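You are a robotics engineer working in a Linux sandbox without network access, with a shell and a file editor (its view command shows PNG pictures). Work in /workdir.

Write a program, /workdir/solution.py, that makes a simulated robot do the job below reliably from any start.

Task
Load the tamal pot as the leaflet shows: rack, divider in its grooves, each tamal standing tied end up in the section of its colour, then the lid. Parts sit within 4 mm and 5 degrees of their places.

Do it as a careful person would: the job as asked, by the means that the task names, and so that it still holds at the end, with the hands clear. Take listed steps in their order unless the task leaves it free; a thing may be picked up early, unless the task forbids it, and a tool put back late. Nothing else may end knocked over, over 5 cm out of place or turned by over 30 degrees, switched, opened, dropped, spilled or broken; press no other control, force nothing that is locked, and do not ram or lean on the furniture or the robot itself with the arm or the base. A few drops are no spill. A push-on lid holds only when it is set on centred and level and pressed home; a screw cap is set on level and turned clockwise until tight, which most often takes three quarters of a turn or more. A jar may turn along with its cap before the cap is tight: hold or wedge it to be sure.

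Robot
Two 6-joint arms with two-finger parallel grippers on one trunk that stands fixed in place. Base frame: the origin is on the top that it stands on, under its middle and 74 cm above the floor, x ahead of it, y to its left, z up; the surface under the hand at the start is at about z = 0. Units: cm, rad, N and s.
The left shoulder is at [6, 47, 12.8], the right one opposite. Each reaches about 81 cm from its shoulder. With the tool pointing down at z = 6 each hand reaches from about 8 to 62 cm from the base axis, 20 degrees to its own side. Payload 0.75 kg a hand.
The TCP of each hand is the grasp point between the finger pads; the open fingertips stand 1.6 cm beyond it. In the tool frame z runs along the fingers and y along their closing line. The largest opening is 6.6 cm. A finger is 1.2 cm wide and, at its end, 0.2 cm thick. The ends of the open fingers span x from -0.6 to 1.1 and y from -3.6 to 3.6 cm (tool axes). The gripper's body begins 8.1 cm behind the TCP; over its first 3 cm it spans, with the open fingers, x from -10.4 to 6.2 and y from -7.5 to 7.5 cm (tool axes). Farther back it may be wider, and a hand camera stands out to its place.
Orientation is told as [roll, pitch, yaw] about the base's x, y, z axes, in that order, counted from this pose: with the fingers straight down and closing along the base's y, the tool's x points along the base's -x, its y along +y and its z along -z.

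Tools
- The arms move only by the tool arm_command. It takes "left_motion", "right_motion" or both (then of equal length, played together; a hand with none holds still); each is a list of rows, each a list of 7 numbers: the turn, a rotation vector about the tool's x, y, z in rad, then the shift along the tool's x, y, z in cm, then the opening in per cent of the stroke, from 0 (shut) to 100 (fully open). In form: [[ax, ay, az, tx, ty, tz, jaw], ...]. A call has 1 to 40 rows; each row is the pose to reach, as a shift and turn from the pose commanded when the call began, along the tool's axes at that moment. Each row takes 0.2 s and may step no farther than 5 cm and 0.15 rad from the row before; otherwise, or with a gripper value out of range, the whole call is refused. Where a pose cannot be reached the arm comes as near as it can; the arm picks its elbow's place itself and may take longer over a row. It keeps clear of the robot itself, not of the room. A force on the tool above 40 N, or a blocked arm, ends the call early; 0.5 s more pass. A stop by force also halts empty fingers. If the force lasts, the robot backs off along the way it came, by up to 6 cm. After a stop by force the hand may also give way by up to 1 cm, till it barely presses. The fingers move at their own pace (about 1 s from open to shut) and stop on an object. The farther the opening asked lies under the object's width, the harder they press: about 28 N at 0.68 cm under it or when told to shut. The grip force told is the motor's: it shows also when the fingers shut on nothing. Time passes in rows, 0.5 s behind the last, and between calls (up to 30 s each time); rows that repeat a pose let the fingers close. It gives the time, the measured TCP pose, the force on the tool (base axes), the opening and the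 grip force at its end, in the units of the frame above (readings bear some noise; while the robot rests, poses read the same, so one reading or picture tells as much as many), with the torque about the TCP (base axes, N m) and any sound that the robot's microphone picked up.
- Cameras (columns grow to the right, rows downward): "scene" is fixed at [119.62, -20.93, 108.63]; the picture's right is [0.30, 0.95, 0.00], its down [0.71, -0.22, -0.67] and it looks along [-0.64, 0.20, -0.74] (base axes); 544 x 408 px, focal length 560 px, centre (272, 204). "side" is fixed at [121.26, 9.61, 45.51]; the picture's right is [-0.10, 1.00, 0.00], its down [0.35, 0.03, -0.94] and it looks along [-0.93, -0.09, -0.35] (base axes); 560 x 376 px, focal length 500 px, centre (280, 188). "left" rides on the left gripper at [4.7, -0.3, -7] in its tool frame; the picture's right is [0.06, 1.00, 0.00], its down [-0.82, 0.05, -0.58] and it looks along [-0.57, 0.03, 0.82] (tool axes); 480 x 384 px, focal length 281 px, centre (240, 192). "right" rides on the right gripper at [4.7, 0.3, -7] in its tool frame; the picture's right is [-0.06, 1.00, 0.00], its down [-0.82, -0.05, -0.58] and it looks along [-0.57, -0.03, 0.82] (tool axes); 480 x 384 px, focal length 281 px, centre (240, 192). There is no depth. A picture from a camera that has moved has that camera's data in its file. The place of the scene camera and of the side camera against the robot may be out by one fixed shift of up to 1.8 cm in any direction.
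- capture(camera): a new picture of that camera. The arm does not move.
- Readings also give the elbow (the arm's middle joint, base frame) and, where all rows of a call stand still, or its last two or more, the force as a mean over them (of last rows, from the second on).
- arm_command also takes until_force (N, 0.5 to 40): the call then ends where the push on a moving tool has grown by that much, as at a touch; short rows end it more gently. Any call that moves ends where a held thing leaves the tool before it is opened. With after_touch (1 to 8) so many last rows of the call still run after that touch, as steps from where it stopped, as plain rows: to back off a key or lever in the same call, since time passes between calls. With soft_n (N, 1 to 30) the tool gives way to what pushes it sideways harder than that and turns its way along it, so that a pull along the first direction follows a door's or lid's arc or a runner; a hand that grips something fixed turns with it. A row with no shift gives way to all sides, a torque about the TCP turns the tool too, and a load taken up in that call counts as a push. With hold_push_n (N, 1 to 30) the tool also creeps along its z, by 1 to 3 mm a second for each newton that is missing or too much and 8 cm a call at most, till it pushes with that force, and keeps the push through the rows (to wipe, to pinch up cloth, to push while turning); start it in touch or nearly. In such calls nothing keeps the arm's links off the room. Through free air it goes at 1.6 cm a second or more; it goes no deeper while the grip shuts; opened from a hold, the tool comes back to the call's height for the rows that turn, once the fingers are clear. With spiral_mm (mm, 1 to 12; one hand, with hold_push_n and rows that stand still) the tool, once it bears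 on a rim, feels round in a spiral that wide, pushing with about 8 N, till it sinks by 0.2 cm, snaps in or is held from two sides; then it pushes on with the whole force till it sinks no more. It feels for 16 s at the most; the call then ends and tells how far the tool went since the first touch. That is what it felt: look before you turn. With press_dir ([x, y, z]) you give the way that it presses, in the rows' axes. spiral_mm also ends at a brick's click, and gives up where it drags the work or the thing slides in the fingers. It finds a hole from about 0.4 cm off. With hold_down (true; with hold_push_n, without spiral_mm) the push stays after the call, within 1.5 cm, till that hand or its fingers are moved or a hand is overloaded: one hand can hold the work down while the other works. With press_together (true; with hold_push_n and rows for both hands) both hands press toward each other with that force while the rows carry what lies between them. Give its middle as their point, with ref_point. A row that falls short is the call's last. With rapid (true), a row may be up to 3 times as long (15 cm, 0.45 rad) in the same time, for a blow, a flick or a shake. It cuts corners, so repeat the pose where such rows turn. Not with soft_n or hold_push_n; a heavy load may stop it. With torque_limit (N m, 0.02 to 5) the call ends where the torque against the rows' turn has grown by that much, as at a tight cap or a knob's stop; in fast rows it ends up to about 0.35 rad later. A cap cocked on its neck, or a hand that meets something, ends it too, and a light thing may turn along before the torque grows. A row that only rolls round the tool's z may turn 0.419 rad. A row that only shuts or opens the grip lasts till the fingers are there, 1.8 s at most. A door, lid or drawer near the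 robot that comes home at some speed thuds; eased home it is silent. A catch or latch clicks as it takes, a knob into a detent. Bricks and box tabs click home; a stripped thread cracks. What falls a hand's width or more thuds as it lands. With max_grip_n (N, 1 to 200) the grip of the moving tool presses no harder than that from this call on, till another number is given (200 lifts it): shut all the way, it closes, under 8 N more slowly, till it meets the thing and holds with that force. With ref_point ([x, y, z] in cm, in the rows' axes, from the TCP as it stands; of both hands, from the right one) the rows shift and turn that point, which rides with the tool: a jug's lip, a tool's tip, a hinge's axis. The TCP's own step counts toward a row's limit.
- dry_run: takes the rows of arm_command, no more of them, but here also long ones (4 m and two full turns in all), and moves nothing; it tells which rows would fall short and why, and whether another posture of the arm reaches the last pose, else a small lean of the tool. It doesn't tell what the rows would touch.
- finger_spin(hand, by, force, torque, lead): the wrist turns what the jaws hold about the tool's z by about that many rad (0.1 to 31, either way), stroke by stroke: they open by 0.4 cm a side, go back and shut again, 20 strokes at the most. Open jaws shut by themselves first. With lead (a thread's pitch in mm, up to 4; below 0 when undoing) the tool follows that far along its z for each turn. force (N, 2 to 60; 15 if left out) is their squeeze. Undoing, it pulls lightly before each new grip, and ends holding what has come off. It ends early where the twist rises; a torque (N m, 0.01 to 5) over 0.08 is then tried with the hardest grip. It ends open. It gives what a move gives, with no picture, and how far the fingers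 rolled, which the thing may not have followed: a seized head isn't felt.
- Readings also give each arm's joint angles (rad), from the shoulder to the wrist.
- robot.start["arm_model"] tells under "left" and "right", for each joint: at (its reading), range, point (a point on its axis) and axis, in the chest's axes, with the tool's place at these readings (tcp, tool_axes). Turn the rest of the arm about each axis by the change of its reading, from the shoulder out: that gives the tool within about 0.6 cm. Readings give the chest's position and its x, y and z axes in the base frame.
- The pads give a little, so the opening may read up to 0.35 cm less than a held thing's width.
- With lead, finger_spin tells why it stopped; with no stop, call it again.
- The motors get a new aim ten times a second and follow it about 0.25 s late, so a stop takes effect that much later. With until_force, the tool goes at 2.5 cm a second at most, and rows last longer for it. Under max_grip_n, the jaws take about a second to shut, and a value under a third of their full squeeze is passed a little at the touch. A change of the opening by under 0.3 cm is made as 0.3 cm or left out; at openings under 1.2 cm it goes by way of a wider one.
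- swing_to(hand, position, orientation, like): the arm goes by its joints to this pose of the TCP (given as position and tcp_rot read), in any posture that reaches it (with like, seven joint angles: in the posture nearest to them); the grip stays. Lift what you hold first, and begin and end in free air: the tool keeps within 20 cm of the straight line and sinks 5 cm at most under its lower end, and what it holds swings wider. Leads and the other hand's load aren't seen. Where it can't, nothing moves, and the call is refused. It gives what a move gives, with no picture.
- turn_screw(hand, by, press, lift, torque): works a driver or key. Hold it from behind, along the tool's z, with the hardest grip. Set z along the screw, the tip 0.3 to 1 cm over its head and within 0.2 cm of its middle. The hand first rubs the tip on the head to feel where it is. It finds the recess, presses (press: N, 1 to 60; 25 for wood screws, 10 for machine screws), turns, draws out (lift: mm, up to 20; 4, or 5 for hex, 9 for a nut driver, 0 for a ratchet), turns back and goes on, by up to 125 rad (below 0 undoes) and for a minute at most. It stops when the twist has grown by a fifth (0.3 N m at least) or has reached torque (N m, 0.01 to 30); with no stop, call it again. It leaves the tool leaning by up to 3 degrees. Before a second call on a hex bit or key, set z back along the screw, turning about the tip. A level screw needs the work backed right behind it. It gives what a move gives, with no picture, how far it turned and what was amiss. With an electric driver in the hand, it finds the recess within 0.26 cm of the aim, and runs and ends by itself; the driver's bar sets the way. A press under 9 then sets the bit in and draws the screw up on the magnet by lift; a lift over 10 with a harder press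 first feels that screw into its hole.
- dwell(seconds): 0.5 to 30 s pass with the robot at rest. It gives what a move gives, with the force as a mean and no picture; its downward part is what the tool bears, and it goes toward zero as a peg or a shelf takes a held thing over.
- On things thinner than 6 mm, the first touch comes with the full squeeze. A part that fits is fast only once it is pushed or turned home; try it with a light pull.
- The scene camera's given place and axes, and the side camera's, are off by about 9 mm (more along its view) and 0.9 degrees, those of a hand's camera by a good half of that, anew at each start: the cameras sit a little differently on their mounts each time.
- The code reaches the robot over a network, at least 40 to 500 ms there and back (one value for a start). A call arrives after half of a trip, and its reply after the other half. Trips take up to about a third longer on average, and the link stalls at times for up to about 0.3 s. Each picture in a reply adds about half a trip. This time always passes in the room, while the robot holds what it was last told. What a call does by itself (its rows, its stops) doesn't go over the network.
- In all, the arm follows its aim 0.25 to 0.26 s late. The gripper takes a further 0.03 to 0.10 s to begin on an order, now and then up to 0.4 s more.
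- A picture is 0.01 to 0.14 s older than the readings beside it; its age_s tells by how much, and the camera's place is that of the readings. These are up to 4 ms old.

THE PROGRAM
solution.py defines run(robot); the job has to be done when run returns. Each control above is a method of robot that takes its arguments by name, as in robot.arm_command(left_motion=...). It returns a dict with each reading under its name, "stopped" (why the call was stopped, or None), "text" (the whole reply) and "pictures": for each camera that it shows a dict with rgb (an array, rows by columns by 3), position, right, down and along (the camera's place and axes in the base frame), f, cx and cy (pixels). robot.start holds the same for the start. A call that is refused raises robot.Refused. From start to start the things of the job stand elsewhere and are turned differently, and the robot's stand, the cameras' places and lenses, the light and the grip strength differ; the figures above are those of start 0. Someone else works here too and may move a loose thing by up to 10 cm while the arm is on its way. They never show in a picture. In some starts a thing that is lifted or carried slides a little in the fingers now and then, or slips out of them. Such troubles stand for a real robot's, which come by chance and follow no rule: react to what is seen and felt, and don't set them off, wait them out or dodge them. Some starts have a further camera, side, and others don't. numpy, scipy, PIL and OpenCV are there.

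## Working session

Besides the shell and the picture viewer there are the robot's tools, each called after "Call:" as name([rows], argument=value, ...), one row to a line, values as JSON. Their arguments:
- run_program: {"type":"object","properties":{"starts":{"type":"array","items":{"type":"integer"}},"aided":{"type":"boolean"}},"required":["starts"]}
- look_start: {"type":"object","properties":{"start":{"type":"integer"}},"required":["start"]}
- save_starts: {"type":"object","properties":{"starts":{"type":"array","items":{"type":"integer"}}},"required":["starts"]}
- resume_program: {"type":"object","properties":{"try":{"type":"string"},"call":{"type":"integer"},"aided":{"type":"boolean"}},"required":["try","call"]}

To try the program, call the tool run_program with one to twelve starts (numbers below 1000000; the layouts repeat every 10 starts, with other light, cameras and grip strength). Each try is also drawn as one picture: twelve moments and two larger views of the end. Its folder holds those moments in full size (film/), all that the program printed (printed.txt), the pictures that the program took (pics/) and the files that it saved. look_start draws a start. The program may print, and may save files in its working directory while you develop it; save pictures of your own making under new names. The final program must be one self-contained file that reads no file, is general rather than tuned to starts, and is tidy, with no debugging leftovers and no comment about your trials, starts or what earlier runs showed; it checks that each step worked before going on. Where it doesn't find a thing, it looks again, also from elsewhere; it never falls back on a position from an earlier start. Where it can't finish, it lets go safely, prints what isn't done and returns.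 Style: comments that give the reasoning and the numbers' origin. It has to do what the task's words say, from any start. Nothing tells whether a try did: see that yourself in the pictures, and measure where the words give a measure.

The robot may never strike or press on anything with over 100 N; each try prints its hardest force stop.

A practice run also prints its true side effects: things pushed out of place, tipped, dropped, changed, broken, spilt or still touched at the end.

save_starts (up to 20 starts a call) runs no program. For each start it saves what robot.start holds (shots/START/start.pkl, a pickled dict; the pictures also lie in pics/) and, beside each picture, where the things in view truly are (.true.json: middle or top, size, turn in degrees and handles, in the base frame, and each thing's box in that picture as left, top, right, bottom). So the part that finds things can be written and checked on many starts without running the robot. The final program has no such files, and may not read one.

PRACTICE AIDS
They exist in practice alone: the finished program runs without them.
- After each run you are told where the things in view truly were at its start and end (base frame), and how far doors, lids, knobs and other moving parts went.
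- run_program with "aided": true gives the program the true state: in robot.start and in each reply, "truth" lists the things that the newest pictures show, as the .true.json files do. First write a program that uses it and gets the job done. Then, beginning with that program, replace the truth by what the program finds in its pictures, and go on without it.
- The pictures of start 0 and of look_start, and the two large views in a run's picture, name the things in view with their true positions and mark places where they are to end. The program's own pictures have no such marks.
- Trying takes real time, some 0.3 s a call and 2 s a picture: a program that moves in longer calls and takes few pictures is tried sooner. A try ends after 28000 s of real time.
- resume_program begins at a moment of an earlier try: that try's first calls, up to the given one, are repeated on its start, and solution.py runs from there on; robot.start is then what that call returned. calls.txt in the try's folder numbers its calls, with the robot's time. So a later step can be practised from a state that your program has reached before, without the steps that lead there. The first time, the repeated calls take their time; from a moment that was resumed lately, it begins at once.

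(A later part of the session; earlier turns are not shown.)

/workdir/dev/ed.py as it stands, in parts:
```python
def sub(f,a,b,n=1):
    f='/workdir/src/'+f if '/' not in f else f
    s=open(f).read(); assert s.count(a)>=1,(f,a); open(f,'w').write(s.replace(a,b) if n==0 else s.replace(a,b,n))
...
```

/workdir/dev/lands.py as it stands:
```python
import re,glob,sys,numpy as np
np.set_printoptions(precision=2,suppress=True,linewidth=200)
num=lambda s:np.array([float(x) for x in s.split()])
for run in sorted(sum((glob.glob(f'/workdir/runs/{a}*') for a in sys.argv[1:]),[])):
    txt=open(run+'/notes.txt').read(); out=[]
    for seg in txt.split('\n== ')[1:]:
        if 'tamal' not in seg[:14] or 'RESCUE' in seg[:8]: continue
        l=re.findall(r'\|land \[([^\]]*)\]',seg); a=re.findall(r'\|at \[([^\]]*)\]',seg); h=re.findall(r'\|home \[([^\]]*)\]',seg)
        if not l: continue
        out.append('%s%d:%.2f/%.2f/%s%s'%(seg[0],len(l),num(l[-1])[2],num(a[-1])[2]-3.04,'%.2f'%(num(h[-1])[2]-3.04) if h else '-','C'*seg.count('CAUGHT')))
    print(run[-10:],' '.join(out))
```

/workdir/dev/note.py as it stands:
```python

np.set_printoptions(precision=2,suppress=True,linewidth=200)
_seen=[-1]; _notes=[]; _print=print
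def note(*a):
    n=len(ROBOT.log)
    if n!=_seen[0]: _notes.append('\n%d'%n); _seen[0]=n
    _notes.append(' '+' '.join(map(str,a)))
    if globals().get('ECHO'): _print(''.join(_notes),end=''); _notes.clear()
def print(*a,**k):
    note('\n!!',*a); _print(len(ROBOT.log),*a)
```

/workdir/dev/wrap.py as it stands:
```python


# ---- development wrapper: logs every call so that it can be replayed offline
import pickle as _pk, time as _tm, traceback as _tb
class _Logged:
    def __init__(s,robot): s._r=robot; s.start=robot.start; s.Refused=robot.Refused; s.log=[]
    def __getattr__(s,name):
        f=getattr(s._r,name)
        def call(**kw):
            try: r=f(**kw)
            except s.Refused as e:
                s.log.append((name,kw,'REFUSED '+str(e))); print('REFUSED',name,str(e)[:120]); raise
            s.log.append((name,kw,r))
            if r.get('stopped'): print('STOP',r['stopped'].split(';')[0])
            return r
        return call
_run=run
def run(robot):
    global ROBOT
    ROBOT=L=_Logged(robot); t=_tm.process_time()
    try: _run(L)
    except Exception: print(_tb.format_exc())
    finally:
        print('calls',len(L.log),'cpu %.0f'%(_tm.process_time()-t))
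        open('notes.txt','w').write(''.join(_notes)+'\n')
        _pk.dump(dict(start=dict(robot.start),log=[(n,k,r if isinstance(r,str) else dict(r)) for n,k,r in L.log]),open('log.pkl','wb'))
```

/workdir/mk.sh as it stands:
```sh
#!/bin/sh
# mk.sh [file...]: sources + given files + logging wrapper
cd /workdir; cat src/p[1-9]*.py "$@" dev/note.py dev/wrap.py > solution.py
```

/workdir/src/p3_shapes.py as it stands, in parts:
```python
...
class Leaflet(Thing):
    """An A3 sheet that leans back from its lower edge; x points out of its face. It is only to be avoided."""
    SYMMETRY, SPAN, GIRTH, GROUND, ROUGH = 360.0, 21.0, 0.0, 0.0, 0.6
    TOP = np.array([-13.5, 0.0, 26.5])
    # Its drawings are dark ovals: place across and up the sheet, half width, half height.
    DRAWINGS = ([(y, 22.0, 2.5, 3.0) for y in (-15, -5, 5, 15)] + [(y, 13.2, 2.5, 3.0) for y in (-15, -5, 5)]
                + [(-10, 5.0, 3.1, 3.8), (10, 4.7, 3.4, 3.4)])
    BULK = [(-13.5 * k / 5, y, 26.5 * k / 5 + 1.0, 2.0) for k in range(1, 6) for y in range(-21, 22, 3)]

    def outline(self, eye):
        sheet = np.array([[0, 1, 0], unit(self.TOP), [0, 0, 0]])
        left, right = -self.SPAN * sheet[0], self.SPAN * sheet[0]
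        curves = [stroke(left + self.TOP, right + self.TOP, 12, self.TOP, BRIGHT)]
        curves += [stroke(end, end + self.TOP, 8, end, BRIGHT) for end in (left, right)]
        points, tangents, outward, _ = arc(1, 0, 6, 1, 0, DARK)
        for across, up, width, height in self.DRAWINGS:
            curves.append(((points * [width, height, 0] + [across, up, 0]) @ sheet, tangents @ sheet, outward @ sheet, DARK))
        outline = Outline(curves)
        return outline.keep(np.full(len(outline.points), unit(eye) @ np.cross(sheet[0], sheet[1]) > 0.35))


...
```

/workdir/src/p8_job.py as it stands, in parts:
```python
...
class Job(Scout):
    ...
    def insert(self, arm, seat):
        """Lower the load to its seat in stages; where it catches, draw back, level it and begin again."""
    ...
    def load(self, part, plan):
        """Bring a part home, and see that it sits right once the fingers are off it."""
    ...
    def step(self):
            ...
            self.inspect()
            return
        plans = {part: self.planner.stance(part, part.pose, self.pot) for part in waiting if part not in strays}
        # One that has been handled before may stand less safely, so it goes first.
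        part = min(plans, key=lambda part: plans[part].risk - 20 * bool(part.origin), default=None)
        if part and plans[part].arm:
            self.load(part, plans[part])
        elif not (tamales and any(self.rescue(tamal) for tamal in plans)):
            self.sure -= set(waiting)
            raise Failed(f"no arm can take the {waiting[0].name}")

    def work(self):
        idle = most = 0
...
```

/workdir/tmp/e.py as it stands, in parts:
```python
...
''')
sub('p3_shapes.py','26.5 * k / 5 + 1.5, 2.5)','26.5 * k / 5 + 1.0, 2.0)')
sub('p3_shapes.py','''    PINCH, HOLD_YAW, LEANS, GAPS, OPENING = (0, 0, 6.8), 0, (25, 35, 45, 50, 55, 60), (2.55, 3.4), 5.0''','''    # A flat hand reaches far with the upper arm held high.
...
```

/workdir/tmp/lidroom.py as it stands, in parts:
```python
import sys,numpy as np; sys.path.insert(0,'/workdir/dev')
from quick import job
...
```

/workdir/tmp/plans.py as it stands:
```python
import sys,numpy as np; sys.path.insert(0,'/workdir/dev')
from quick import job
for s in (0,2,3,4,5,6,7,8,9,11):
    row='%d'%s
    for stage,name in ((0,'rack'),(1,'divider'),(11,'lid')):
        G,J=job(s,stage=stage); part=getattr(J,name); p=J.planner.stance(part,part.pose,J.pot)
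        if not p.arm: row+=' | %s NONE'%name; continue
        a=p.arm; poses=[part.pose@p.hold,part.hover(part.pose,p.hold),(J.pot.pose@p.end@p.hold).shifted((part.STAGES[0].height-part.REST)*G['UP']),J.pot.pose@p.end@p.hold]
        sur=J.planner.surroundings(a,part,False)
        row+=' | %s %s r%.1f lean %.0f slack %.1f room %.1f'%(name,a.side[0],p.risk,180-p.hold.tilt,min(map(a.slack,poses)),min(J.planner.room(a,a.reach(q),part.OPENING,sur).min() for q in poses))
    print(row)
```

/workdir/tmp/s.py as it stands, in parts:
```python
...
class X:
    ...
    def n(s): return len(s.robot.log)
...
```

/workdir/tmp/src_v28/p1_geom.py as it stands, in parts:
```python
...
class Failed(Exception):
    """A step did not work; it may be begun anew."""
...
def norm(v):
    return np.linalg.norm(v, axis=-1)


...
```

View /workdir/tmp/m.png

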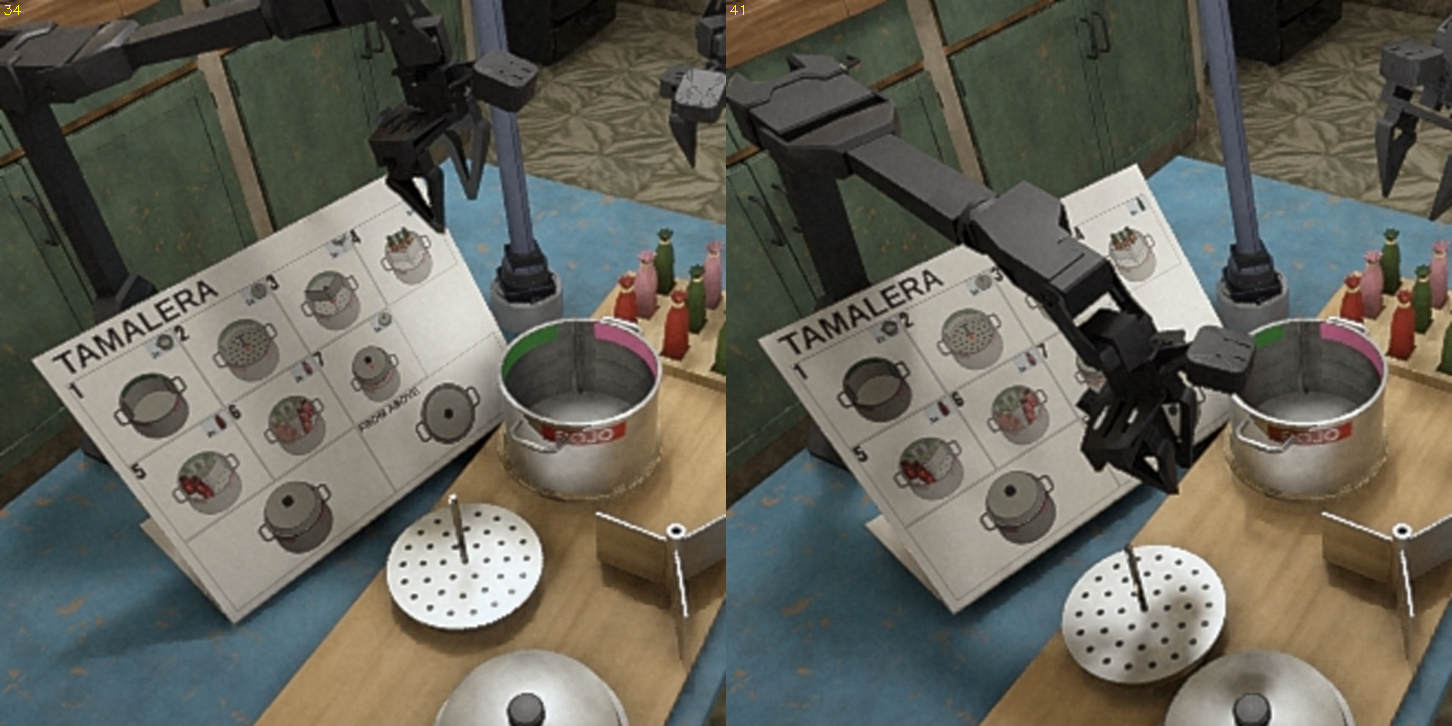

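```bash
cd /workdir && python - <<'E'
import sys; sys.path.insert(0,'/workdir/dev')
from ed import *
sub('p3_shapes.py','''    BULK = [(-13.5 * k / 5, y, 26.5 * k / 5 + 1.0, 2.0) for k in range(1, 6) for y in range(-21, 22, 3)]
''','''    BULK = [(-13.5 * k / 5, y, 26.5 * k / 5, 2.0) for k in range(1, 6) for y in range(-21, 22, 3)]
    berth = 1.0     # it stands that much higher where a corner rests on the board

    def cylinders(self, pose):
        return super().cylinders(pose) + [0, 0, self.berth, 0]
''')
sub('p8_job.py','''            self.sure -= set(waiting)
            raise Failed(f"no arm''','''            self.sure -= set(waiting)
            # The elbow passes close over the leaflet, whose bulk is drawn generously.
            self.leaflet.berth = max(-0.5, self.leaflet.berth - 0.5)
            raise Failed(f"no arm''')
E
for r in runs/028* runs/027_start5; do echo $r; awk '/^== rack/{exit} {print}' $r/notes.txt | grep -E "REJ|NO|hunt|RETUNE|TROUBLE" | sed -E 's/\|see d[0-9.]+ sc[0-9.]+ +[a-z ]+ sh0.[5-9][0-9] su[0-9.]+ +//g; s/  +/ /g' | cut -c1-330; done
```

```text
runs/028_start2
19 |disc green tamal sc0.65 [ 4.6 19.02] green tamal sh0.78 su1.6 |disc green tamal sc0.62 [13.97 19.61] green tamal sh0.62 su0.8 |disc green tamal sc0.34 [23.43 20.14] green tamal sh0.00 su0.0 REJ |disc green tamal sc0.25 [ 2.04 18.89] |disc red tamal sc0.62 [18.23 15.32] red tamal sh0.64 su0.6 |disc red tamal sc0.28 [12.58 7.6
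21 |disc green tamal sc0.34 [16.49 18.3 ] green tamal sh0.29 su0.3 REJ |disc green tamal sc0.30 [23.51 19.46] |disc red tamal sc0.69 [15.03 28.76] red tamal sh0.67 su1.1 |disc pink tamal sc0.66 [10.23 23.81] pink tamal sh0.59 su0.6 |disc pink tamal sc0.51 [18.93 24.39] pink tamal sh0.61 su0.8 
23 |see d0.28 sc0.05 red tamal NO 
27 |see d0.30 sc0.00 red tamal NO 
29 |hunt green tamal sc0.49 [23.43 19.41 1.22] axis [-0. 0.09 1. ]
runs/028_start3
8 |RETUNE
20 |see d0.52 sc0.64 pot sh0.44 su4.1 REJ |RETUNE
31 |disc green tamal sc0.73 [14.85 19.48] green tamal sh0.65 su0.9 |disc green tamal sc0.71 [ 5.66 18.72] green tamal sh0.86 su2.2 |disc green tamal sc0.59 [24.42 20.09] green tamal sh0.79 su0.8 |disc red tamal sc0.73 [14.4 10.1] red tamal sh0.84 su1.2 |disc red tamal sc0.35 [13.54 7.49] red tamal sh0.38 su0.2 REJ |disc red tama
runs/028_start4
19 |disc green tamal sc0.70 [ 4.56 18.76] green tamal sh0.79 su1.3 |disc green tamal sc0.65 [13.7 19.45] green tamal sh0.65 su1.3 |disc green tamal sc0.42 [23.5 20.38] green tamal sh0.75 su0.9 |disc red tamal sc0.62 [17.91 15.34] red tamal sh0.66 su0.6 |disc red tamal sc0.18 [12.27 7.79] |disc pink tamal sc0.72 [ 8.64 14.56] pin
runs/028_start6
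14 |RETUNE
25 |disc green tamal sc0.69 [ 3.56 18.16] green tamal sh0.77 su0.6 |disc green tamal sc0.54 [12.96 18.77] green tamal sh0.65 su0.5 |disc green tamal sc0.27 [ 1.18 17.82] |disc red tamal sc0.66 [17.58 14.63] red tamal sh0.69 su1.0 |disc red tamal sc0.37 [11.68 6.79] red tamal sh0.27 su0.8 REJ |disc red tamal sc0.19 [18.32 12. ] |
27 |disc green tamal sc0.33 [15.93 17.41] green tamal sh0.28 su0.2 REJ |disc green tamal sc0.24 [23.37 18.81] |see d0.13 sc0.70 red tamal sh0.49 su3.4 |disc red tamal sc0.73 [13.87 28.04] red tamal sh0.70 su1.4 |disc pink tamal sc0.66 [ 9. 23.] pink tamal sh0.77 su0.3 |disc pink tamal sc0.53 [18.08 23.78] pink tamal sh0.69 su0.8
35 |hunt green tamal sc0.58 [22.91 19.52 1.19] axis [-0.04 0. 1. ]
runs/028_start7
19 |disc green tamal sc0.71 [ 3.94 18.66] green tamal sh0.81 su2.0 |disc green tamal sc0.68 [13.19 19.31] green tamal sh0.65 su0.7 |disc green tamal sc0.37 [23.24 19.92] green tamal sh0.67 su0.4 |disc red tamal sc0.61 [17.68 15.05] red tamal sh0.69 su0.9 |disc red tamal sc0.22 [11.96 7.23] |disc pink tamal sc0.66 [ 8.22 14.19] p
runs/028_start9
19 |disc green tamal sc0.66 [ 3.76 18.77] green tamal sh0.78 su1.3 |disc green tamal sc0.61 [13. 19.48] green tamal sh0.55 su0.9 |disc green tamal sc0.41 [22.7 20.26] green tamal sh0.00 su0.0 REJ |disc green tamal sc0.25 [ 1.08 18.57] |disc red tamal sc0.64 [17.55 15.32] red tamal sh0.74 su1.0 |disc red tamal sc0.16 [18.28 12.99
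23 |see d0.27 sc0.00 red tamal NO 
27 |see d0.30 sc0.01 red tamal NO 
29 |hunt green tamal sc0.46 [22.36 20.03 1.32] axis [0. 0. 1.]
31 |see d0.07 sc0.70 pink tamal sh0.00 su0.0 REJ |disc pink tamal sc0.73 [ 8.75 23.62] pink tamal sh0.73 su1.0 |see d0.12 sc0.47 pink tamal sh0.43 su4.3 
33 |see d0.08 sc0.36 red tamal sh0.38 su0.7 REJ |disc red tamal sc0.49 [18.17 14.01] red tamal sh0.50 su0.4 |see d0.07 sc0.52 pink tamal sh0.33 su0.2 REJ |disc pink tamal sc0.55 [17.88 24.38] pink tamal sh0.77 su0.6 |yaw 134.92628854750348
36 |see d0.34 sc0.40 rack sh0.34 su2.6 REJ |disc rack sc0.77 [ 45.58 -16.84] rack sh0.96 su1.8 
runs/027_start5
6 |see d0.51 sc0.51 pot sh0.36 su2.1 REJ
8 |RETUNE
14 |RETUNE
20 |see d0.39 sc0.48 pot sh0.47 su2.2 |RETUNE 
TROUBLE 
```

```bash
cd /workdir && head -14 runs/028_start3/notes.txt | cut -c1-200; sed -n 3,11p runs/028_start6/notes.txt | cut -c1-200; head -12 runs/027_start5/notes.txt | cut -c1-200; export OPENBLAS_NUM_THREADS=1; SC=1.1 python dev/replay.py 028_start3 4 6 8 16 18 20 > /dev/null
```

```text
0 |disc pot sc0.74 [28.23 -1.72] pot sh0.90 su1.2  |disc rack sc0.76 [ 41.55 -18.03] rack sh0.93 su1.7  |disc divider sc0.60 [49.78  1.12] divider sh0.88 su0.5  |disc lid sc0.72 [ 62.15 -16.87] lid sh
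4 fingers sh0.76 su2.5  |see d2.40 sc0.74  pot sh0.81 su1.6 
6 |see d0.53 sc0.74  pot sh0.77 su1.9 
8 |see d0.34 sc0.75  pot sh0.74 su2.7  |RETUNE
10 fingers sh0.79 su2.7  |see d2.41 sc0.75  pot sh0.90 su2.7 
12 |see d0.52 sc0.75  pot sh0.76 su2.0 
14 |see d0.11 sc0.75  pot sh0.77 su1.4 
16 fingers sh0.69 su2.0  |see d2.23 sc0.75  pot sh0.95 su3.2 
18 |see d0.48 sc0.75  pot sh0.87 su1.3 
20 |see d0.52 sc0.64  pot sh0.44 su4.1 REJ |RETUNE
22 fingers sh0.91 su2.9  |see d2.22 sc0.74  pot sh0.91 su3.1 
24 |see d0.38 sc0.74  pot sh0.90 su1.5 
26 |see d0.47 sc0.72  pot sh0.90 su2.7 
4 fingers sh0.91 su3.1  |see d2.41 sc0.75  pot sh0.95 su1.1 
6 |see d0.55 sc0.77  pot sh0.96 su0.8 
8 |see d0.36 sc0.78  pot sh0.85 su2.5 
10 fingers sh0.87 su1.2  |see d2.24 sc0.75  pot sh0.82 su2.8 
12 |see d0.50 sc0.72  pot sh0.94 su2.6 
14 |see d0.51 sc0.60  pot sh0.72 su2.6  |RETUNE
16 fingers sh0.94 su1.1  |see d2.23 sc0.76  pot sh0.94 su1.8 
18 |see d0.42 sc0.75  pot sh0.83 su1.9 
20 |see d0.46 sc0.77  pot sh0.86 su1.1 

0 |disc pot sc0.74 [25.61 -0.35] pot sh0.79 su1.0  |disc rack sc0.73 [ 41.53 -17.96] rack sh0.72 su1.0  |disc divider sc0.71 [49.74  1.37] divider sh0.92 su0.4  |disc lid sc0.75 [ 62.36 -16.55] lid sh
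4 fingers sh0.82 su4.3  |see d2.38 sc0.52  pot sh0.55 su2.3 
6 |see d0.51 sc0.51  pot sh0.36 su2.1 REJ
8 |see d0.60 sc0.53  pot sh0.63 su1.7  |RETUNE
10 fingers sh0.88 su4.4  |see d2.38 sc0.55  pot sh0.55 su1.8 
12 |see d0.53 sc0.50  pot sh0.61 su1.3 
14 |see d0.11 sc0.51  pot sh0.60 su1.1  |RETUNE
16 fingers sh0.78 su4.2  |see d2.37 sc0.51  pot sh0.48 su0.9 
18 |see d0.59 sc0.46  pot sh0.61 su2.9 
20 |see d0.39 sc0.48  pot sh0.47 su2.2  |RETUNE 
TROUBLE 
```

View /workdir/tmp/m.png

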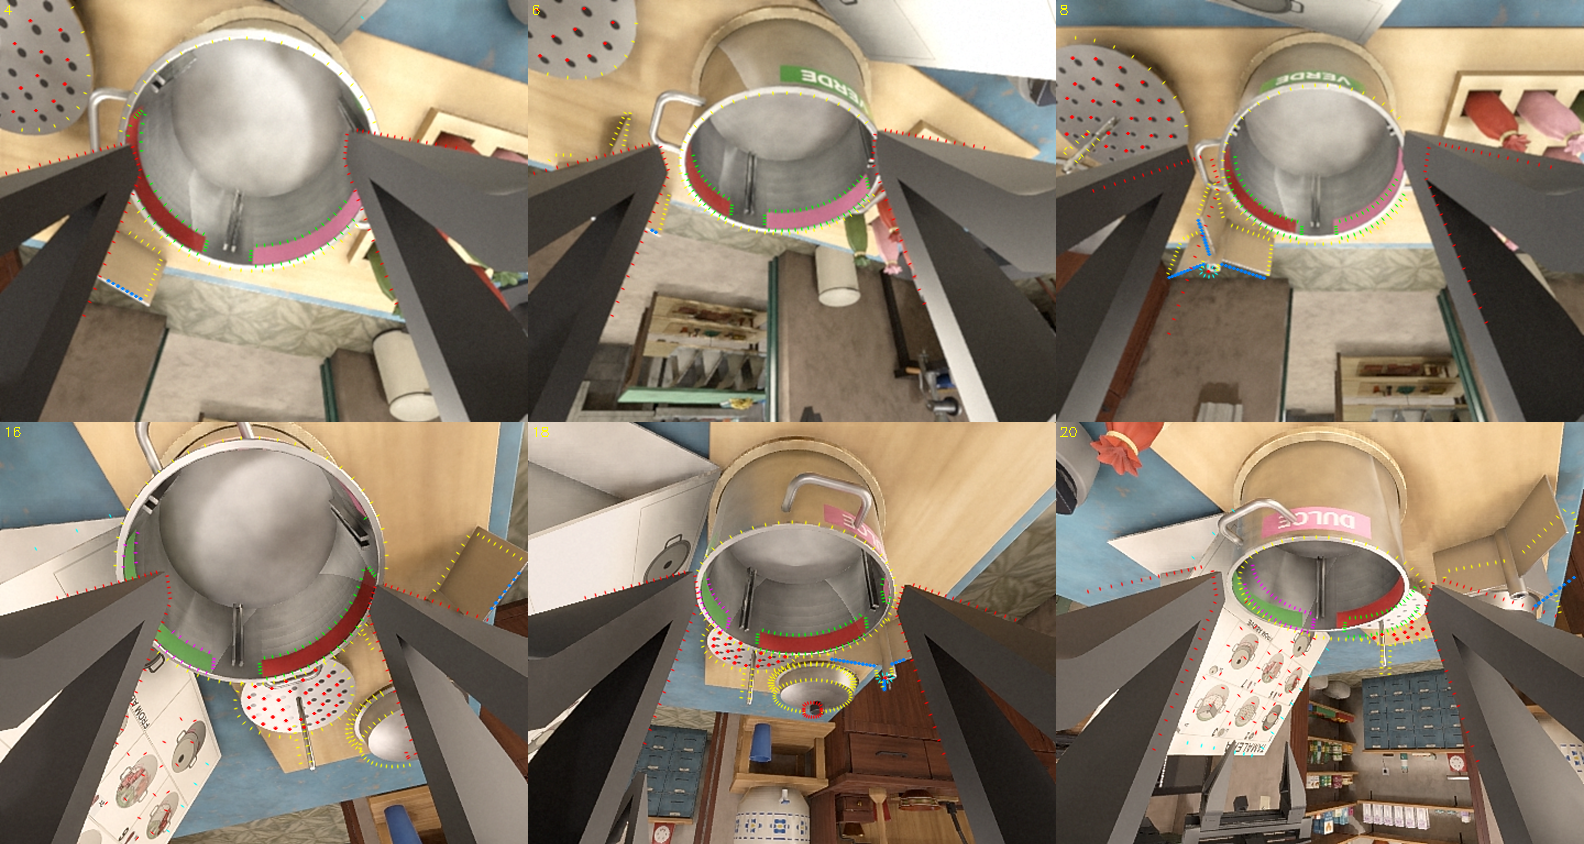

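```bash
cd /workdir && ./mk.sh && OPENBLAS_NUM_THREADS=1 python tmp/plans.py | tail -2 && rm -rf runs/018* runs/024* runs/025*
```

```text
9 | rack r r0.3 lean 25 slack 7.8 room 4.1 | divider l r3.1 lean 30 slack 4.1 room 1.4 | lid r r1.5 lean 45 slack 8.3 room 1.0
11 | rack r r0.3 lean 25 slack 8.0 room 4.1 | divider l r3.1 lean 30 slack 4.1 room 1.4 | lid r r1.4 lean 50 slack 9.0 room 0.9
```

Call:
run_program(starts=[3,30,31,32,35,36,38], aided=true)

```text
start 3: the program ran to its end; ended at 760 s after 373 calls; force stops 0; side effects: none; picture: runs/029_start3/film.png
truly, at the start (base frame, cm): steaming rack middle [42.8, -18.0, 7.5], turned 135.0 degrees; pot divider middle [50.2, 3.2, 5.8], turned -165.0 degrees; green tamal middle [13.4, 19.1, 6.4], turned 135.0 degrees; green tamal middle [22.6, 19.8, 6.4], turned 135.0 degrees; green tamal middle [4.2, 18.4, 6.4], turned 135.0 degrees; red tamal middle [14.1, 28.3, 6.4], turned 135.0 degrees; red tamal middle [12.7, 9.9, 6.4], turned 135.0 degrees; red tamal middle [17.7, 14.8, 6.4], turned 135.0 degrees; pink tamal middle [18.4, 24.0, 6.4], turned 135.0 degrees; pink tamal middle [9.2, 23.3, 6.4], turned 135.0 degrees; pink tamal middle [8.5, 14.1, 6.4], turned 135.0 degrees; domed lid middle [62.8, -16.8, 5.0], turned 135.0 degrees; tamal pot middle [27.9, -1.1, 7.0], turned 135.0 degrees; tamal work board middle [36.4, -0.4, 1.5], turned 135.0 degrees; leaflet middle [20.9, -26.9, 13.9], turned 121.0 degrees
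truly, at the end (base frame, cm): steaming rack middle [28.0, -1.3, 7.9], turned 135.0 degrees; pot divider middle [26.0, -0.7, 8.8], turned -105.0 degrees; green tamal middle [22.3, -2.2, 9.4], turned -136.0 degrees; green tamal middle [27.3, -6.8, 9.4], turned -131.0 degrees; green tamal middle [25.2, -4.0, 9.4], turned 44.0 degrees; red tamal middle [31.8, -2.3, 9.4], turned 166.0 degrees; red tamal middle [33.4, 0.7, 9.4], turned 164.0 degrees; red tamal middle [31.6, -5.6, 9.4], turned 165.0 degrees; pink tamal middle [29.9, 4.2, 9.4], turned -72.0 degrees; pink tamal middle [27.0, 2.5, 9.4], turned -75.0 degrees; pink tamal middle [23.5, 2.2, 9.4], turned 105.0 degrees; domed lid middle [27.9, -1.3, 15.6], turned 135.0 degrees; leaflet middle [20.4, -27.0, 13.9], turned 121.0 degrees; tamal pot middle [27.9, -1.2, 7.0], turned 135.0 degrees; tamal work board middle [36.4, -0.4, 1.5], turned 135.0 degrees
258 STOP stopped in row 12 (left hand): the held thing left the tool
259 Beginning anew: the left arm was stopped in row 12 (left hand): the held thing left the tool.
373 The pot is loaded and closed.
373 calls 373 cpu 109

start 30: the program ran to its end; ended at 715 s after 368 calls; force stops 0; side effects: none; picture: runs/029_start30/film.png
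truly, at the start (base frame, cm): steaming rack middle [42.8, -18.0, 7.5], turned 135.0 degrees; pot divider middle [50.2, 3.2, 5.8], turned -165.0 degrees; green tamal middle [13.4, 19.1, 6.4], turned 135.0 degrees; green tamal middle [22.6, 19.8, 6.4], turned 135.0 degrees; green tamal middle [4.2, 18.4, 6.4], turned 135.0 degrees; red tamal middle [14.1, 28.3, 6.4], turned 135.0 degrees; red tamal middle [12.7, 9.9, 6.4], turned 135.0 degrees; red tamal middle [17.7, 14.8, 6.4], turned 135.0 degrees; pink tamal middle [18.4, 24.0, 6.4], turned 135.0 degrees; pink tamal middle [9.2, 23.3, 6.4], turned 135.0 degrees; pink tamal middle [8.5, 14.1, 6.4], turned 135.0 degrees; domed lid middle [62.8, -16.8, 5.0], turned 135.0 degrees; tamal work board middle [36.4, -0.4, 1.5], turned 135.0 degrees; tamal pot middle [27.9, -1.1, 7.0], turned 135.0 degrees; leaflet middle [19.0, -25.7, 13.3], turned 140.0 degrees
truly, at the end (base frame, cm): steaming rack middle [27.8, -1.0, 7.9], turned 135.0 degrees; pot divider middle [25.9, -0.5, 8.8], turned -105.0 degrees; green tamal middle [22.1, -1.9, 9.4], turned 45.0 degrees; green tamal middle [26.8, -6.6, 9.4], turned -135.0 degrees; green tamal middle [25.0, -4.0, 9.4], turned 45.0 degrees; red tamal middle [31.5, -1.8, 9.4], turned 165.0 degrees; red tamal middle [33.0, 1.2, 9.4], turned 164.0 degrees; red tamal middle [31.3, -5.3, 9.4], turned 165.0 degrees; pink tamal middle [29.9, 4.2, 9.4], turned -76.0 degrees; pink tamal middle [26.9, 2.5, 9.4], turned -76.0 degrees; pink tamal middle [23.3, 2.4, 9.4], turned 104.0 degrees; domed lid middle [27.9, -1.1, 15.6], turned 136.0 degrees; leaflet middle [19.0, -25.7, 13.3], turned 140.0 degrees; tamal pot middle [27.8, -1.1, 7.0], turned 135.0 degrees; tamal work board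 middle [36.4, -0.4, 1.5], turned 135.0 degrees
368 The pot is loaded and closed.
368 calls 368 cpu 97

start 31: the program ran to its end; ended at 677 s after 355 calls; force stops 0; side effects: none; picture: runs/029_start31/film.png
truly, at the start (base frame, cm): steaming rack middle [42.8, -18.0, 7.5], turned 135.0 degrees; pot divider middle [50.2, 3.2, 5.8], turned -165.0 degrees; green tamal middle [13.4, 19.1, 6.4], turned 135.0 degrees; green tamal middle [22.6, 19.8, 6.4], turned 135.0 degrees; green tamal middle [4.2, 18.4, 6.4], turned 135.0 degrees; red tamal middle [14.1, 28.3, 6.4], turned 135.0 degrees; red tamal middle [12.7, 9.9, 6.4], turned 135.0 degrees; red tamal middle [17.7, 14.8, 6.4], turned 135.0 degrees; pink tamal middle [18.4, 24.0, 6.4], turned 135.0 degrees; pink tamal middle [9.2, 23.3, 6.4], turned 135.0 degrees; pink tamal middle [8.5, 14.1, 6.4], turned 135.0 degrees; domed lid middle [62.8, -16.8, 5.0], turned 135.0 degrees; tamal pot middle [27.9, -1.1, 7.0], turned 135.0 degrees; tamal work board middle [36.4, -0.4, 1.5], turned 135.0 degrees; leaflet middle [20.8, -30.7, 13.3], turned 131.0 degrees
truly, at the end (base frame, cm): steaming rack middle [27.9, -1.3, 7.9], turned 135.0 degrees; pot divider middle [25.8, -0.7, 8.8], turned -105.0 degrees; green tamal middle [22.0, -2.1, 9.4], turned 45.0 degrees; green tamal middle [27.0, -6.8, 9.4], turned -137.0 degrees; green tamal middle [25.0, -4.2, 9.4], turned -137.0 degrees; red tamal middle [31.7, -2.3, 9.4], turned 164.0 degrees; red tamal middle [33.3, 1.1, 9.4], turned 164.0 degrees; red tamal middle [31.3, -5.6, 9.4], turned 163.0 degrees; pink tamal middle [29.9, 4.1, 9.4], turned -77.0 degrees; pink tamal middle [26.8, 2.6, 9.4], turned -77.0 degrees; pink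 tamal middle [23.5, 2.1, 9.4], turned 103.0 degrees; domed lid middle [27.9, -1.2, 15.6], turned 136.0 degrees; leaflet middle [20.8, -30.7, 13.3], turned 131.0 degrees; tamal pot middle [27.9, -1.2, 7.0], turned 135.0 degrees; tamal work board middle [36.4, -0.4, 1.5], turned 135.0 degrees
355 The pot is loaded and closed.
355 calls 355 cpu 104

start 32: the program ran to its end; ended at 748 s after 383 calls; force stops 0; side effects: none; picture: runs/029_start32/film.png
truly, at the start (base frame, cm): steaming rack middle [42.8, -18.0, 7.5], turned 135.0 degrees; pot divider middle [50.2, 3.2, 5.8], turned -165.0 degrees; green tamal middle [13.4, 19.1, 6.4], turned 135.0 degrees; green tamal middle [22.6, 19.8, 6.4], turned 135.0 degrees; green tamal middle [4.2, 18.4, 6.4], turned 135.0 degrees; red tamal middle [14.1, 28.3, 6.4], turned 135.0 degrees; red tamal middle [12.7, 9.9, 6.4], turned 135.0 degrees; red tamal middle [17.7, 14.8, 6.4], turned 135.0 degrees; pink tamal middle [18.4, 24.0, 6.4], turned 135.0 degrees; pink tamal middle [9.2, 23.3, 6.4], turned 135.0 degrees; pink tamal middle [8.5, 14.1, 6.4], turned 135.0 degrees; domed lid middle [62.8, -16.8, 5.0], turned 135.0 degrees; tamal pot middle [28.0, -1.1, 7.0], turned 135.0 degrees; tamal work board middle [36.4, -0.4, 1.5], turned 135.0 degrees; leaflet middle [22.3, -28.2, 14.4], turned 120.0 degrees
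truly, at the end (base frame, cm): steaming rack middle [28.1, -1.1, 7.9], turned 135.0 degrees; pot divider middle [26.1, -0.6, 8.8], turned -105.0 degrees; green tamal middle [22.4, -2.1, 9.4], turned -135.0 degrees; green tamal middle [27.2, -6.8, 9.4], turned -135.0 degrees; green tamal middle [25.3, -3.9, 9.4], turned 45.0 degrees; red tamal middle [31.8, -2.1, 9.4], turned 165.0 degrees; red tamal middle [33.3, 1.2, 9.4], turned 165.0 degrees; red tamal middle [31.6, -5.5, 9.4], turned 165.0 degrees; pink tamal middle [30.1, 4.2, 9.4], turned -75.0 degrees; pink tamal middle [27.2, 2.5, 9.4], turned -76.0 degrees; pink tamal middle [23.4, 2.5, 9.4], turned 105.0 degrees; domed lid middle [28.1, -1.1, 15.6], turned 136.0 degrees; leaflet middle [22.3, -28.2, 14.4], turned 120.0 degrees; tamal pot middle [28.0, -1.1, 7.0], turned 135.0 degrees; tamal work board middle [36.4, -0.4, 1.5], turned 135.0 degrees
72 Beginning anew: the divider has slid too far to be carried.
351 Beginning anew: the lid is no longer where it was.
383 The pot is loaded and closed.
383 calls 383 cpu 103

start 35: the program ran to its end; ended at 744 s after 378 calls; force stops 0; side effects: none; picture: runs/029_start35/film.png
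truly, at the start (base frame, cm): steaming rack middle [42.8, -18.0, 7.5], turned 135.0 degrees; pot divider middle [50.2, 3.2, 5.8], turned -165.0 degrees; green tamal middle [13.4, 19.1, 6.4], turned 135.0 degrees; green tamal middle [22.6, 19.8, 6.4], turned 135.0 degrees; green tamal middle [4.2, 18.4, 6.4], turned 135.0 degrees; red tamal middle [14.1, 28.3, 6.4], turned 135.0 degrees; red tamal middle [12.7, 9.9, 6.4], turned 135.0 degrees; red tamal middle [17.7, 14.8, 6.4], turned 135.0 degrees; pink tamal middle [18.4, 24.0, 6.4], turned 135.0 degrees; pink tamal middle [9.2, 23.3, 6.4], turned 135.0 degrees; pink tamal middle [8.5, 14.1, 6.4], turned 135.0 degrees; domed lid middle [62.8, -16.8, 5.0], turned 135.0 degrees; tamal pot middle [27.9, -1.1, 7.0], turned 135.0 degrees; leaflet middle [21.4, -27.7, 13.3], turned 140.0 degrees; tamal work board middle [36.4, -0.4, 1.5], turned 135.0 degrees
truly, at the end (base frame, cm): steaming rack middle [27.9, -1.1, 7.9], turned 135.0 degrees; pot divider middle [25.8, -0.5, 8.8], turned -105.0 degrees; green tamal middle [22.2, -2.1, 9.4], turned 45.0 degrees; green tamal middle [26.8, -6.9, 9.4], turned -135.0 degrees; green tamal middle [25.2, -3.9, 9.4], turned 46.0 degrees; red tamal middle [31.7, -2.3, 9.4], turned 165.0 degrees; red tamal middle [33.3, 0.8, 9.4], turned 165.0 degrees; red tamal middle [31.6, -5.7, 9.4], turned 164.0 degrees; pink tamal middle [29.9, 4.2, 9.4], turned -76.0 degrees; pink tamal middle [26.8, 2.6, 9.4], turned -75.0 degrees; pink tamal middle [23.4, 2.3, 9.4], turned 105.0 degrees; domed lid middle [27.9, -1.2, 15.6], turned 136.0 degrees; leaflet middle [21.4, -27.7, 13.3], turned 140.0 degrees; tamal pot middle [27.9, -1.1, 7.0], turned 135.0 degrees; tamal work board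 middle [36.4, -0.4, 1.5], turned 135.0 degrees
378 The pot is loaded and closed.
378 calls 378 cpu 108

start 36: the program ran to its end; ended at 814 s after 363 calls; force stops 0; side effects: none; picture: runs/029_start36/film.png
truly, at the start (base frame, cm): steaming rack middle [42.8, -18.0, 7.5], turned 135.0 degrees; pot divider middle [50.2, 3.2, 5.8], turned -165.0 degrees; green tamal middle [13.4, 19.1, 6.4], turned 135.0 degrees; green tamal middle [22.6, 19.8, 6.4], turned 135.0 degrees; green tamal middle [4.2, 18.4, 6.4], turned 135.0 degrees; red tamal middle [14.1, 28.3, 6.4], turned 135.0 degrees; red tamal middle [12.7, 9.9, 6.4], turned 135.0 degrees; red tamal middle [17.7, 14.8, 6.4], turned 135.0 degrees; pink tamal middle [18.4, 24.0, 6.4], turned 135.0 degrees; pink tamal middle [9.2, 23.3, 6.4], turned 135.0 degrees; pink tamal middle [8.5, 14.1, 6.4], turned 135.0 degrees; domed lid middle [62.8, -16.8, 5.0], turned 135.0 degrees; tamal pot middle [27.9, -1.1, 7.0], turned 135.0 degrees; tamal work board middle [36.4, -0.4, 1.5], turned 135.0 degrees; leaflet middle [15.1, -27.8, 13.3], turned 146.0 degrees
truly, at the end (base frame, cm): steaming rack middle [27.8, -1.1, 7.9], turned 136.0 degrees; pot divider middle [25.8, -0.6, 8.8], turned -105.0 degrees; green tamal middle [22.1, -1.9, 9.4], turned 44.0 degrees; green tamal middle [25.1, -3.6, 9.4], turned -136.0 degrees; green tamal middle [27.1, -6.5, 9.4], turned 45.0 degrees; red tamal middle [31.6, -1.9, 9.4], turned 164.0 degrees; red tamal middle [33.2, 0.9, 9.4], turned 163.0 degrees; red tamal middle [31.3, -5.6, 9.4], turned 164.0 degrees; pink tamal middle [29.9, 4.3, 9.4], turned -77.0 degrees; pink tamal middle [26.7, 2.8, 9.4], turned -79.0 degrees; pink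 tamal middle [23.3, 2.3, 9.4], turned 104.0 degrees; domed lid middle [27.9, -1.2, 15.6], turned 135.0 degrees; leaflet middle [15.1, -27.8, 13.3], turned 146.0 degrees; tamal pot middle [27.9, -1.1, 7.0], turned 135.0 degrees; tamal work board middle [36.4, -0.4, 1.5], turned 135.0 degrees
363 The pot is loaded and closed.
363 calls 363 cpu 103

start 38: the program ran to its end; ended at 719 s after 369 calls; force stops 0; side effects: none; picture: runs/029_start38/film.png
truly, at the start (base frame, cm): steaming rack middle [42.8, -18.0, 7.5], turned 135.0 degrees; pot divider middle [50.2, 3.2, 5.8], turned -165.0 degrees; green tamal middle [13.4, 19.1, 6.4], turned 135.0 degrees; green tamal middle [22.6, 19.8, 6.4], turned 135.0 degrees; green tamal middle [4.2, 18.4, 6.4], turned 135.0 degrees; red tamal middle [14.1, 28.3, 6.4], turned 135.0 degrees; red tamal middle [12.7, 9.9, 6.4], turned 135.0 degrees; red tamal middle [17.7, 14.8, 6.4], turned 135.0 degrees; pink tamal middle [18.4, 24.0, 6.4], turned 135.0 degrees; pink tamal middle [9.2, 23.3, 6.4], turned 135.0 degrees; pink tamal middle [8.5, 14.1, 6.4], turned 135.0 degrees; domed lid middle [62.8, -16.8, 5.0], turned 135.0 degrees; tamal pot middle [27.9, -1.1, 7.0], turned 135.0 degrees; tamal work board middle [36.4, -0.4, 1.5], turned 135.0 degrees; leaflet middle [14.6, -24.8, 13.3], turned 147.0 degrees
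truly, at the end (base frame, cm): steaming rack middle [28.0, -1.3, 7.9], turned 135.0 degrees; pot divider middle [25.9, -0.8, 8.8], turned -105.0 degrees; green tamal middle [22.2, -2.3, 9.4], turned -135.0 degrees; green tamal middle [25.0, -4.0, 9.4], turned -135.0 degrees; green tamal middle [27.0, -6.9, 9.4], turned 46.0 degrees; red tamal middle [31.6, -2.3, 9.4], turned 165.0 degrees; red tamal middle [33.4, 0.9, 9.4], turned 165.0 degrees; red tamal middle [31.6, -5.7, 9.4], turned 165.0 degrees; pink tamal middle [30.0, 3.9, 9.4], turned -75.0 degrees; pink tamal middle [26.9, 2.4, 9.4], turned -75.0 degrees; pink tamal middle [23.6, 2.0, 9.4], turned 105.0 degrees; domed lid middle [28.0, -1.3, 15.6], turned 135.0 degrees; leaflet middle [14.6, -24.8, 13.3], turned 147.0 degrees; tamal pot middle [27.9, -1.2, 7.0], turned 135.0 degrees; tamal work board middle [36.4, -0.4, 1.5], turned 135.0 degrees
369 The pot is loaded and closed.
369 calls 369 cpu 98
```

```bash
cd /workdir && cp -r src tmp/src_v29 && ls runs && cat > dev/judge.py <<'E'
"""judge.py RUN...: the last true state that an aided try saw, against the task's measures"""
import sys,pickle,glob,numpy as np
for run in sorted(sum((glob.glob(f'/workdir/runs/{a}*') for a in sys.argv[1:]),[])):
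    L=pickle.load(open(run+'/log.pkl','rb'))['log']
    T=[r['truth'] for n,k,r in L if n=='capture' and any(t['name']=='tamal pot' for t in r.get('truth',[]))][-1]
    g=lambda n:[t for t in T if t['name']==n]
    pot=np.array(g('tamal pot')[0]['centre']); row=run.split('/')[-1]
    for n in('steaming rack','domed lid'):
        for t in g(n): row+=' | %s off %.2f z %.1f tilt %d'%(n.split()[-1],np.linalg.norm((t['centre']-pot)[:2]),t['foot_top_z'][0],t['tilt'])
    for t in g('pot divider'): row+=' | divider z %.1f yaw %d tilt %d'%(t['foot_top_z'][0],(t['yaw']-135+60)%120-60,t['tilt'])
    tam=[t for t in T if t['name'].endswith(' tamal')]
    row+=' | %d tamales tilt<=%d z %s'%(len(tam),max(t['tilt'] for t in tam),sorted({t['foot_top_z'][0] for t in tam}))
    F=max(np.linalg.norm(r[s+'_force']) for n,k,r in L if not isinstance(r,str) and 'left_force' in r for s in('left','right'))
    print(row,'| Fmax %.0f'%F)
E
python dev/judge.py 029; python dev/lands.py 029 2>&1 | cut -c1-220; grep -c CAUGHT runs/029*/notes.txt
```

```text
026_start20
026_start21
026_start22
026_start23
026_start24
026_start25
026_start26
026_start28
026_start3
026_start7
026_start8
026_start9
027_start2
027_start3
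027_start5
027_start6
027_start7
027_start8
028_start2
028_start3
028_start4
028_start6
028_start7
028_start9
029_start3
029_start30
029_start31
029_start32
029_start35
029_start36
029_start38
029_start3 | rack off 0.14 z 1.6 tilt 0 | lid off 0.10 z 11.8 tilt 0 | divider z 4.2 yaw 0 tilt 0 | 9 tamales tilt<=0 z [4.2] | Fmax 8
029_start30 | rack off 0.10 z 1.6 tilt 0 | lid off 0.10 z 11.8 tilt 0 | divider z 4.2 yaw 0 tilt 0 | 9 tamales tilt<=0 z [4.2] | Fmax 7
029_start31 | rack off 0.10 z 1.6 tilt 0 | lid off 0.00 z 11.8 tilt 0 | divider z 4.2 yaw 0 tilt 0 | 9 tamales tilt<=0 z [4.2] | Fmax 7
029_start32 | rack off 0.10 z 1.6 tilt 0 | lid off 0.10 z 11.8 tilt 0 | divider z 4.2 yaw 0 tilt 0 | 9 tamales tilt<=0 z [4.2] | Fmax 8
029_start35 | rack off 0.00 z 1.6 tilt 0 | lid off 0.10 z 11.8 tilt 0 | divider z 4.2 yaw 0 tilt 0 | 9 tamales tilt<=0 z [4.2] | Fmax 7
029_start36 | rack off 0.10 z 1.6 tilt 0 | lid off 0.10 z 11.8 tilt 0 | divider z 4.2 yaw 0 tilt 0 | 9 tamales tilt<=0 z [4.2] | Fmax 7
029_start38 | rack off 0.14 z 1.6 tilt 0 | lid off 0.14 z 11.8 tilt 0 | divider z 4.2 yaw 0 tilt 0 | 9 tamales tilt<=0 z [4.2] | Fmax 7
029_start3 g1:0.25/10.91/0.10 g1:0.17/11.82/0.17 g5:0.19/11.58/0.13 r5:0.35/11.49/0.07 r1:0.07/10.90/0.04 r2:0.08/11.92/0.07 p1:0.17/11.20/0.14 p1:0.18/11.53/0.11 p2:0.15/11.71/0.08
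29_start30 g2:0.29/11.08/0.07 g1:0.09/11.74/0.05 g1:0.31/11.74/0.10 r2:0.18/11.41/0.06 r1:0.14/11.38/0.04 r1:0.14/11.34/0.07 p2:0.13/11.68/0.10 p1:0.17/11.51/0.06 p2:0.18/11.39/0.09
29_start31 g1:0.20/11.16/0.07 g2:0.19/11.30/0.09 g2:0.20/11.85/0.15 r5:0.40/11.52/0.08 r1:0.15/11.25/0.07 r1:0.21/11.44/0.08 p1:0.06/11.65/0.07 p2:0.28/11.44/0.10 p1:0.16/11.41/0.11
29_start32 g1:0.23/11.64/0.14 g1:0.11/11.79/0.13 g2:0.17/11.60/0.09 r1:0.10/11.40/0.06 r2:0.23/11.38/0.04 r1:0.14/11.54/0.08 p1:0.14/11.56/0.14 p2:0.15/11.42/0.10 p1:0.13/11.50/0.11
29_start35 g2:0.21/11.75/0.07 g1:0.15/11.62/0.08 g2:0.22/11.83/0.15 r2:0.28/11.61/0.07 r1:0.25/11.14/0.07 r1:0.20/11.64/0.07 p3:0.16/11.18/0.10 p2:0.28/11.50/0.10 p2:0.23/11.48/0.09
29_start36 g1:0.06/11.63/0.13 g1:0.21/11.64/0.08 g1:0.14/11.86/0.04 r1:0.12/11.15/0.03 r1:0.09/11.58/0.04 r1:0.19/11.07/0.09 p1:0.13/11.53/0.11 p2:0.06/11.50/0.10 p1:0.14/11.55/0.09
29_start38 g1:0.25/11.54/0.07 g4:0.17/11.56/0.05 g2:0.20/11.58/0.05 r1:0.26/11.33/0.07 r1:0.18/11.10/0.05 r1:0.21/11.49/0.07 p1:0.10/11.44/0.08 p1:0.31/11.35/0.12 p1:0.19/11.26/0.09
runs/029_start3/notes.txt:0
runs/029_start30/notes.txt:0
runs/029_start31/notes.txt:0
runs/029_start32/notes.txt:0
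runs/029_start35/notes.txt:0
runs/029_start36/notes.txt:0
runs/029_start38/notes.txt:2
```

```bash
cd /workdir && ls && ls src dev && wc -l src/*.py && cat mk.sh && grep -n '#D$' src/*.py | wc -l
```

```text
dev
mk.sh
mont.py
pics
runs
shots
solution.py
src
start0
summ.py
tmp
dev:
bias.py
colours.py
dims.py
e1.py
e2.py
ed.py
edg.py
evalset.py
explib.py
judge.py
kin.py
lands.py
lib.py
masks.py
mkset.py
mount.pkl
moves.py
note.py
pics.py
pr.sh
quick.py
replay.py
show.py
state.py
survey_only.py
t1.py
t10.py
t11.py
t12.py
t13.py
t2.py
t3.py
t4.py
t5.py
t6.py
t7.py
t8.py
t9.py
tstat.py
util.py
v1.py
v2.py
v3.py
v4.py
v5.py
v6.py
v7.py
v8.py
v9.py
wrap.py
x1.py
x10.py
x2.py
x3.py
x4.py
x5.py
x6.py
x7.py
x8.py
x9.py
xlib.py

src:
p1_geom.py
p2_state.py
p3_shapes.py
p4_sight.py
p5_arm.py
p6_plan.py
p7_scout.py
p8_job.py
   156 src/p1_geom.py
   132 src/p2_state.py
   391 src/p3_shapes.py
   401 src/p4_sight.py
   172 src/p5_arm.py
   208 src/p6_plan.py
   275 src/p7_scout.py
   328 src/p8_job.py
  2063 total
#!/bin/sh
# mk.sh [file...]: sources + given files + logging wrapper
cd /workdir; cat src/p[1-9]*.py "$@" dev/note.py dev/wrap.py > solution.py
21
```

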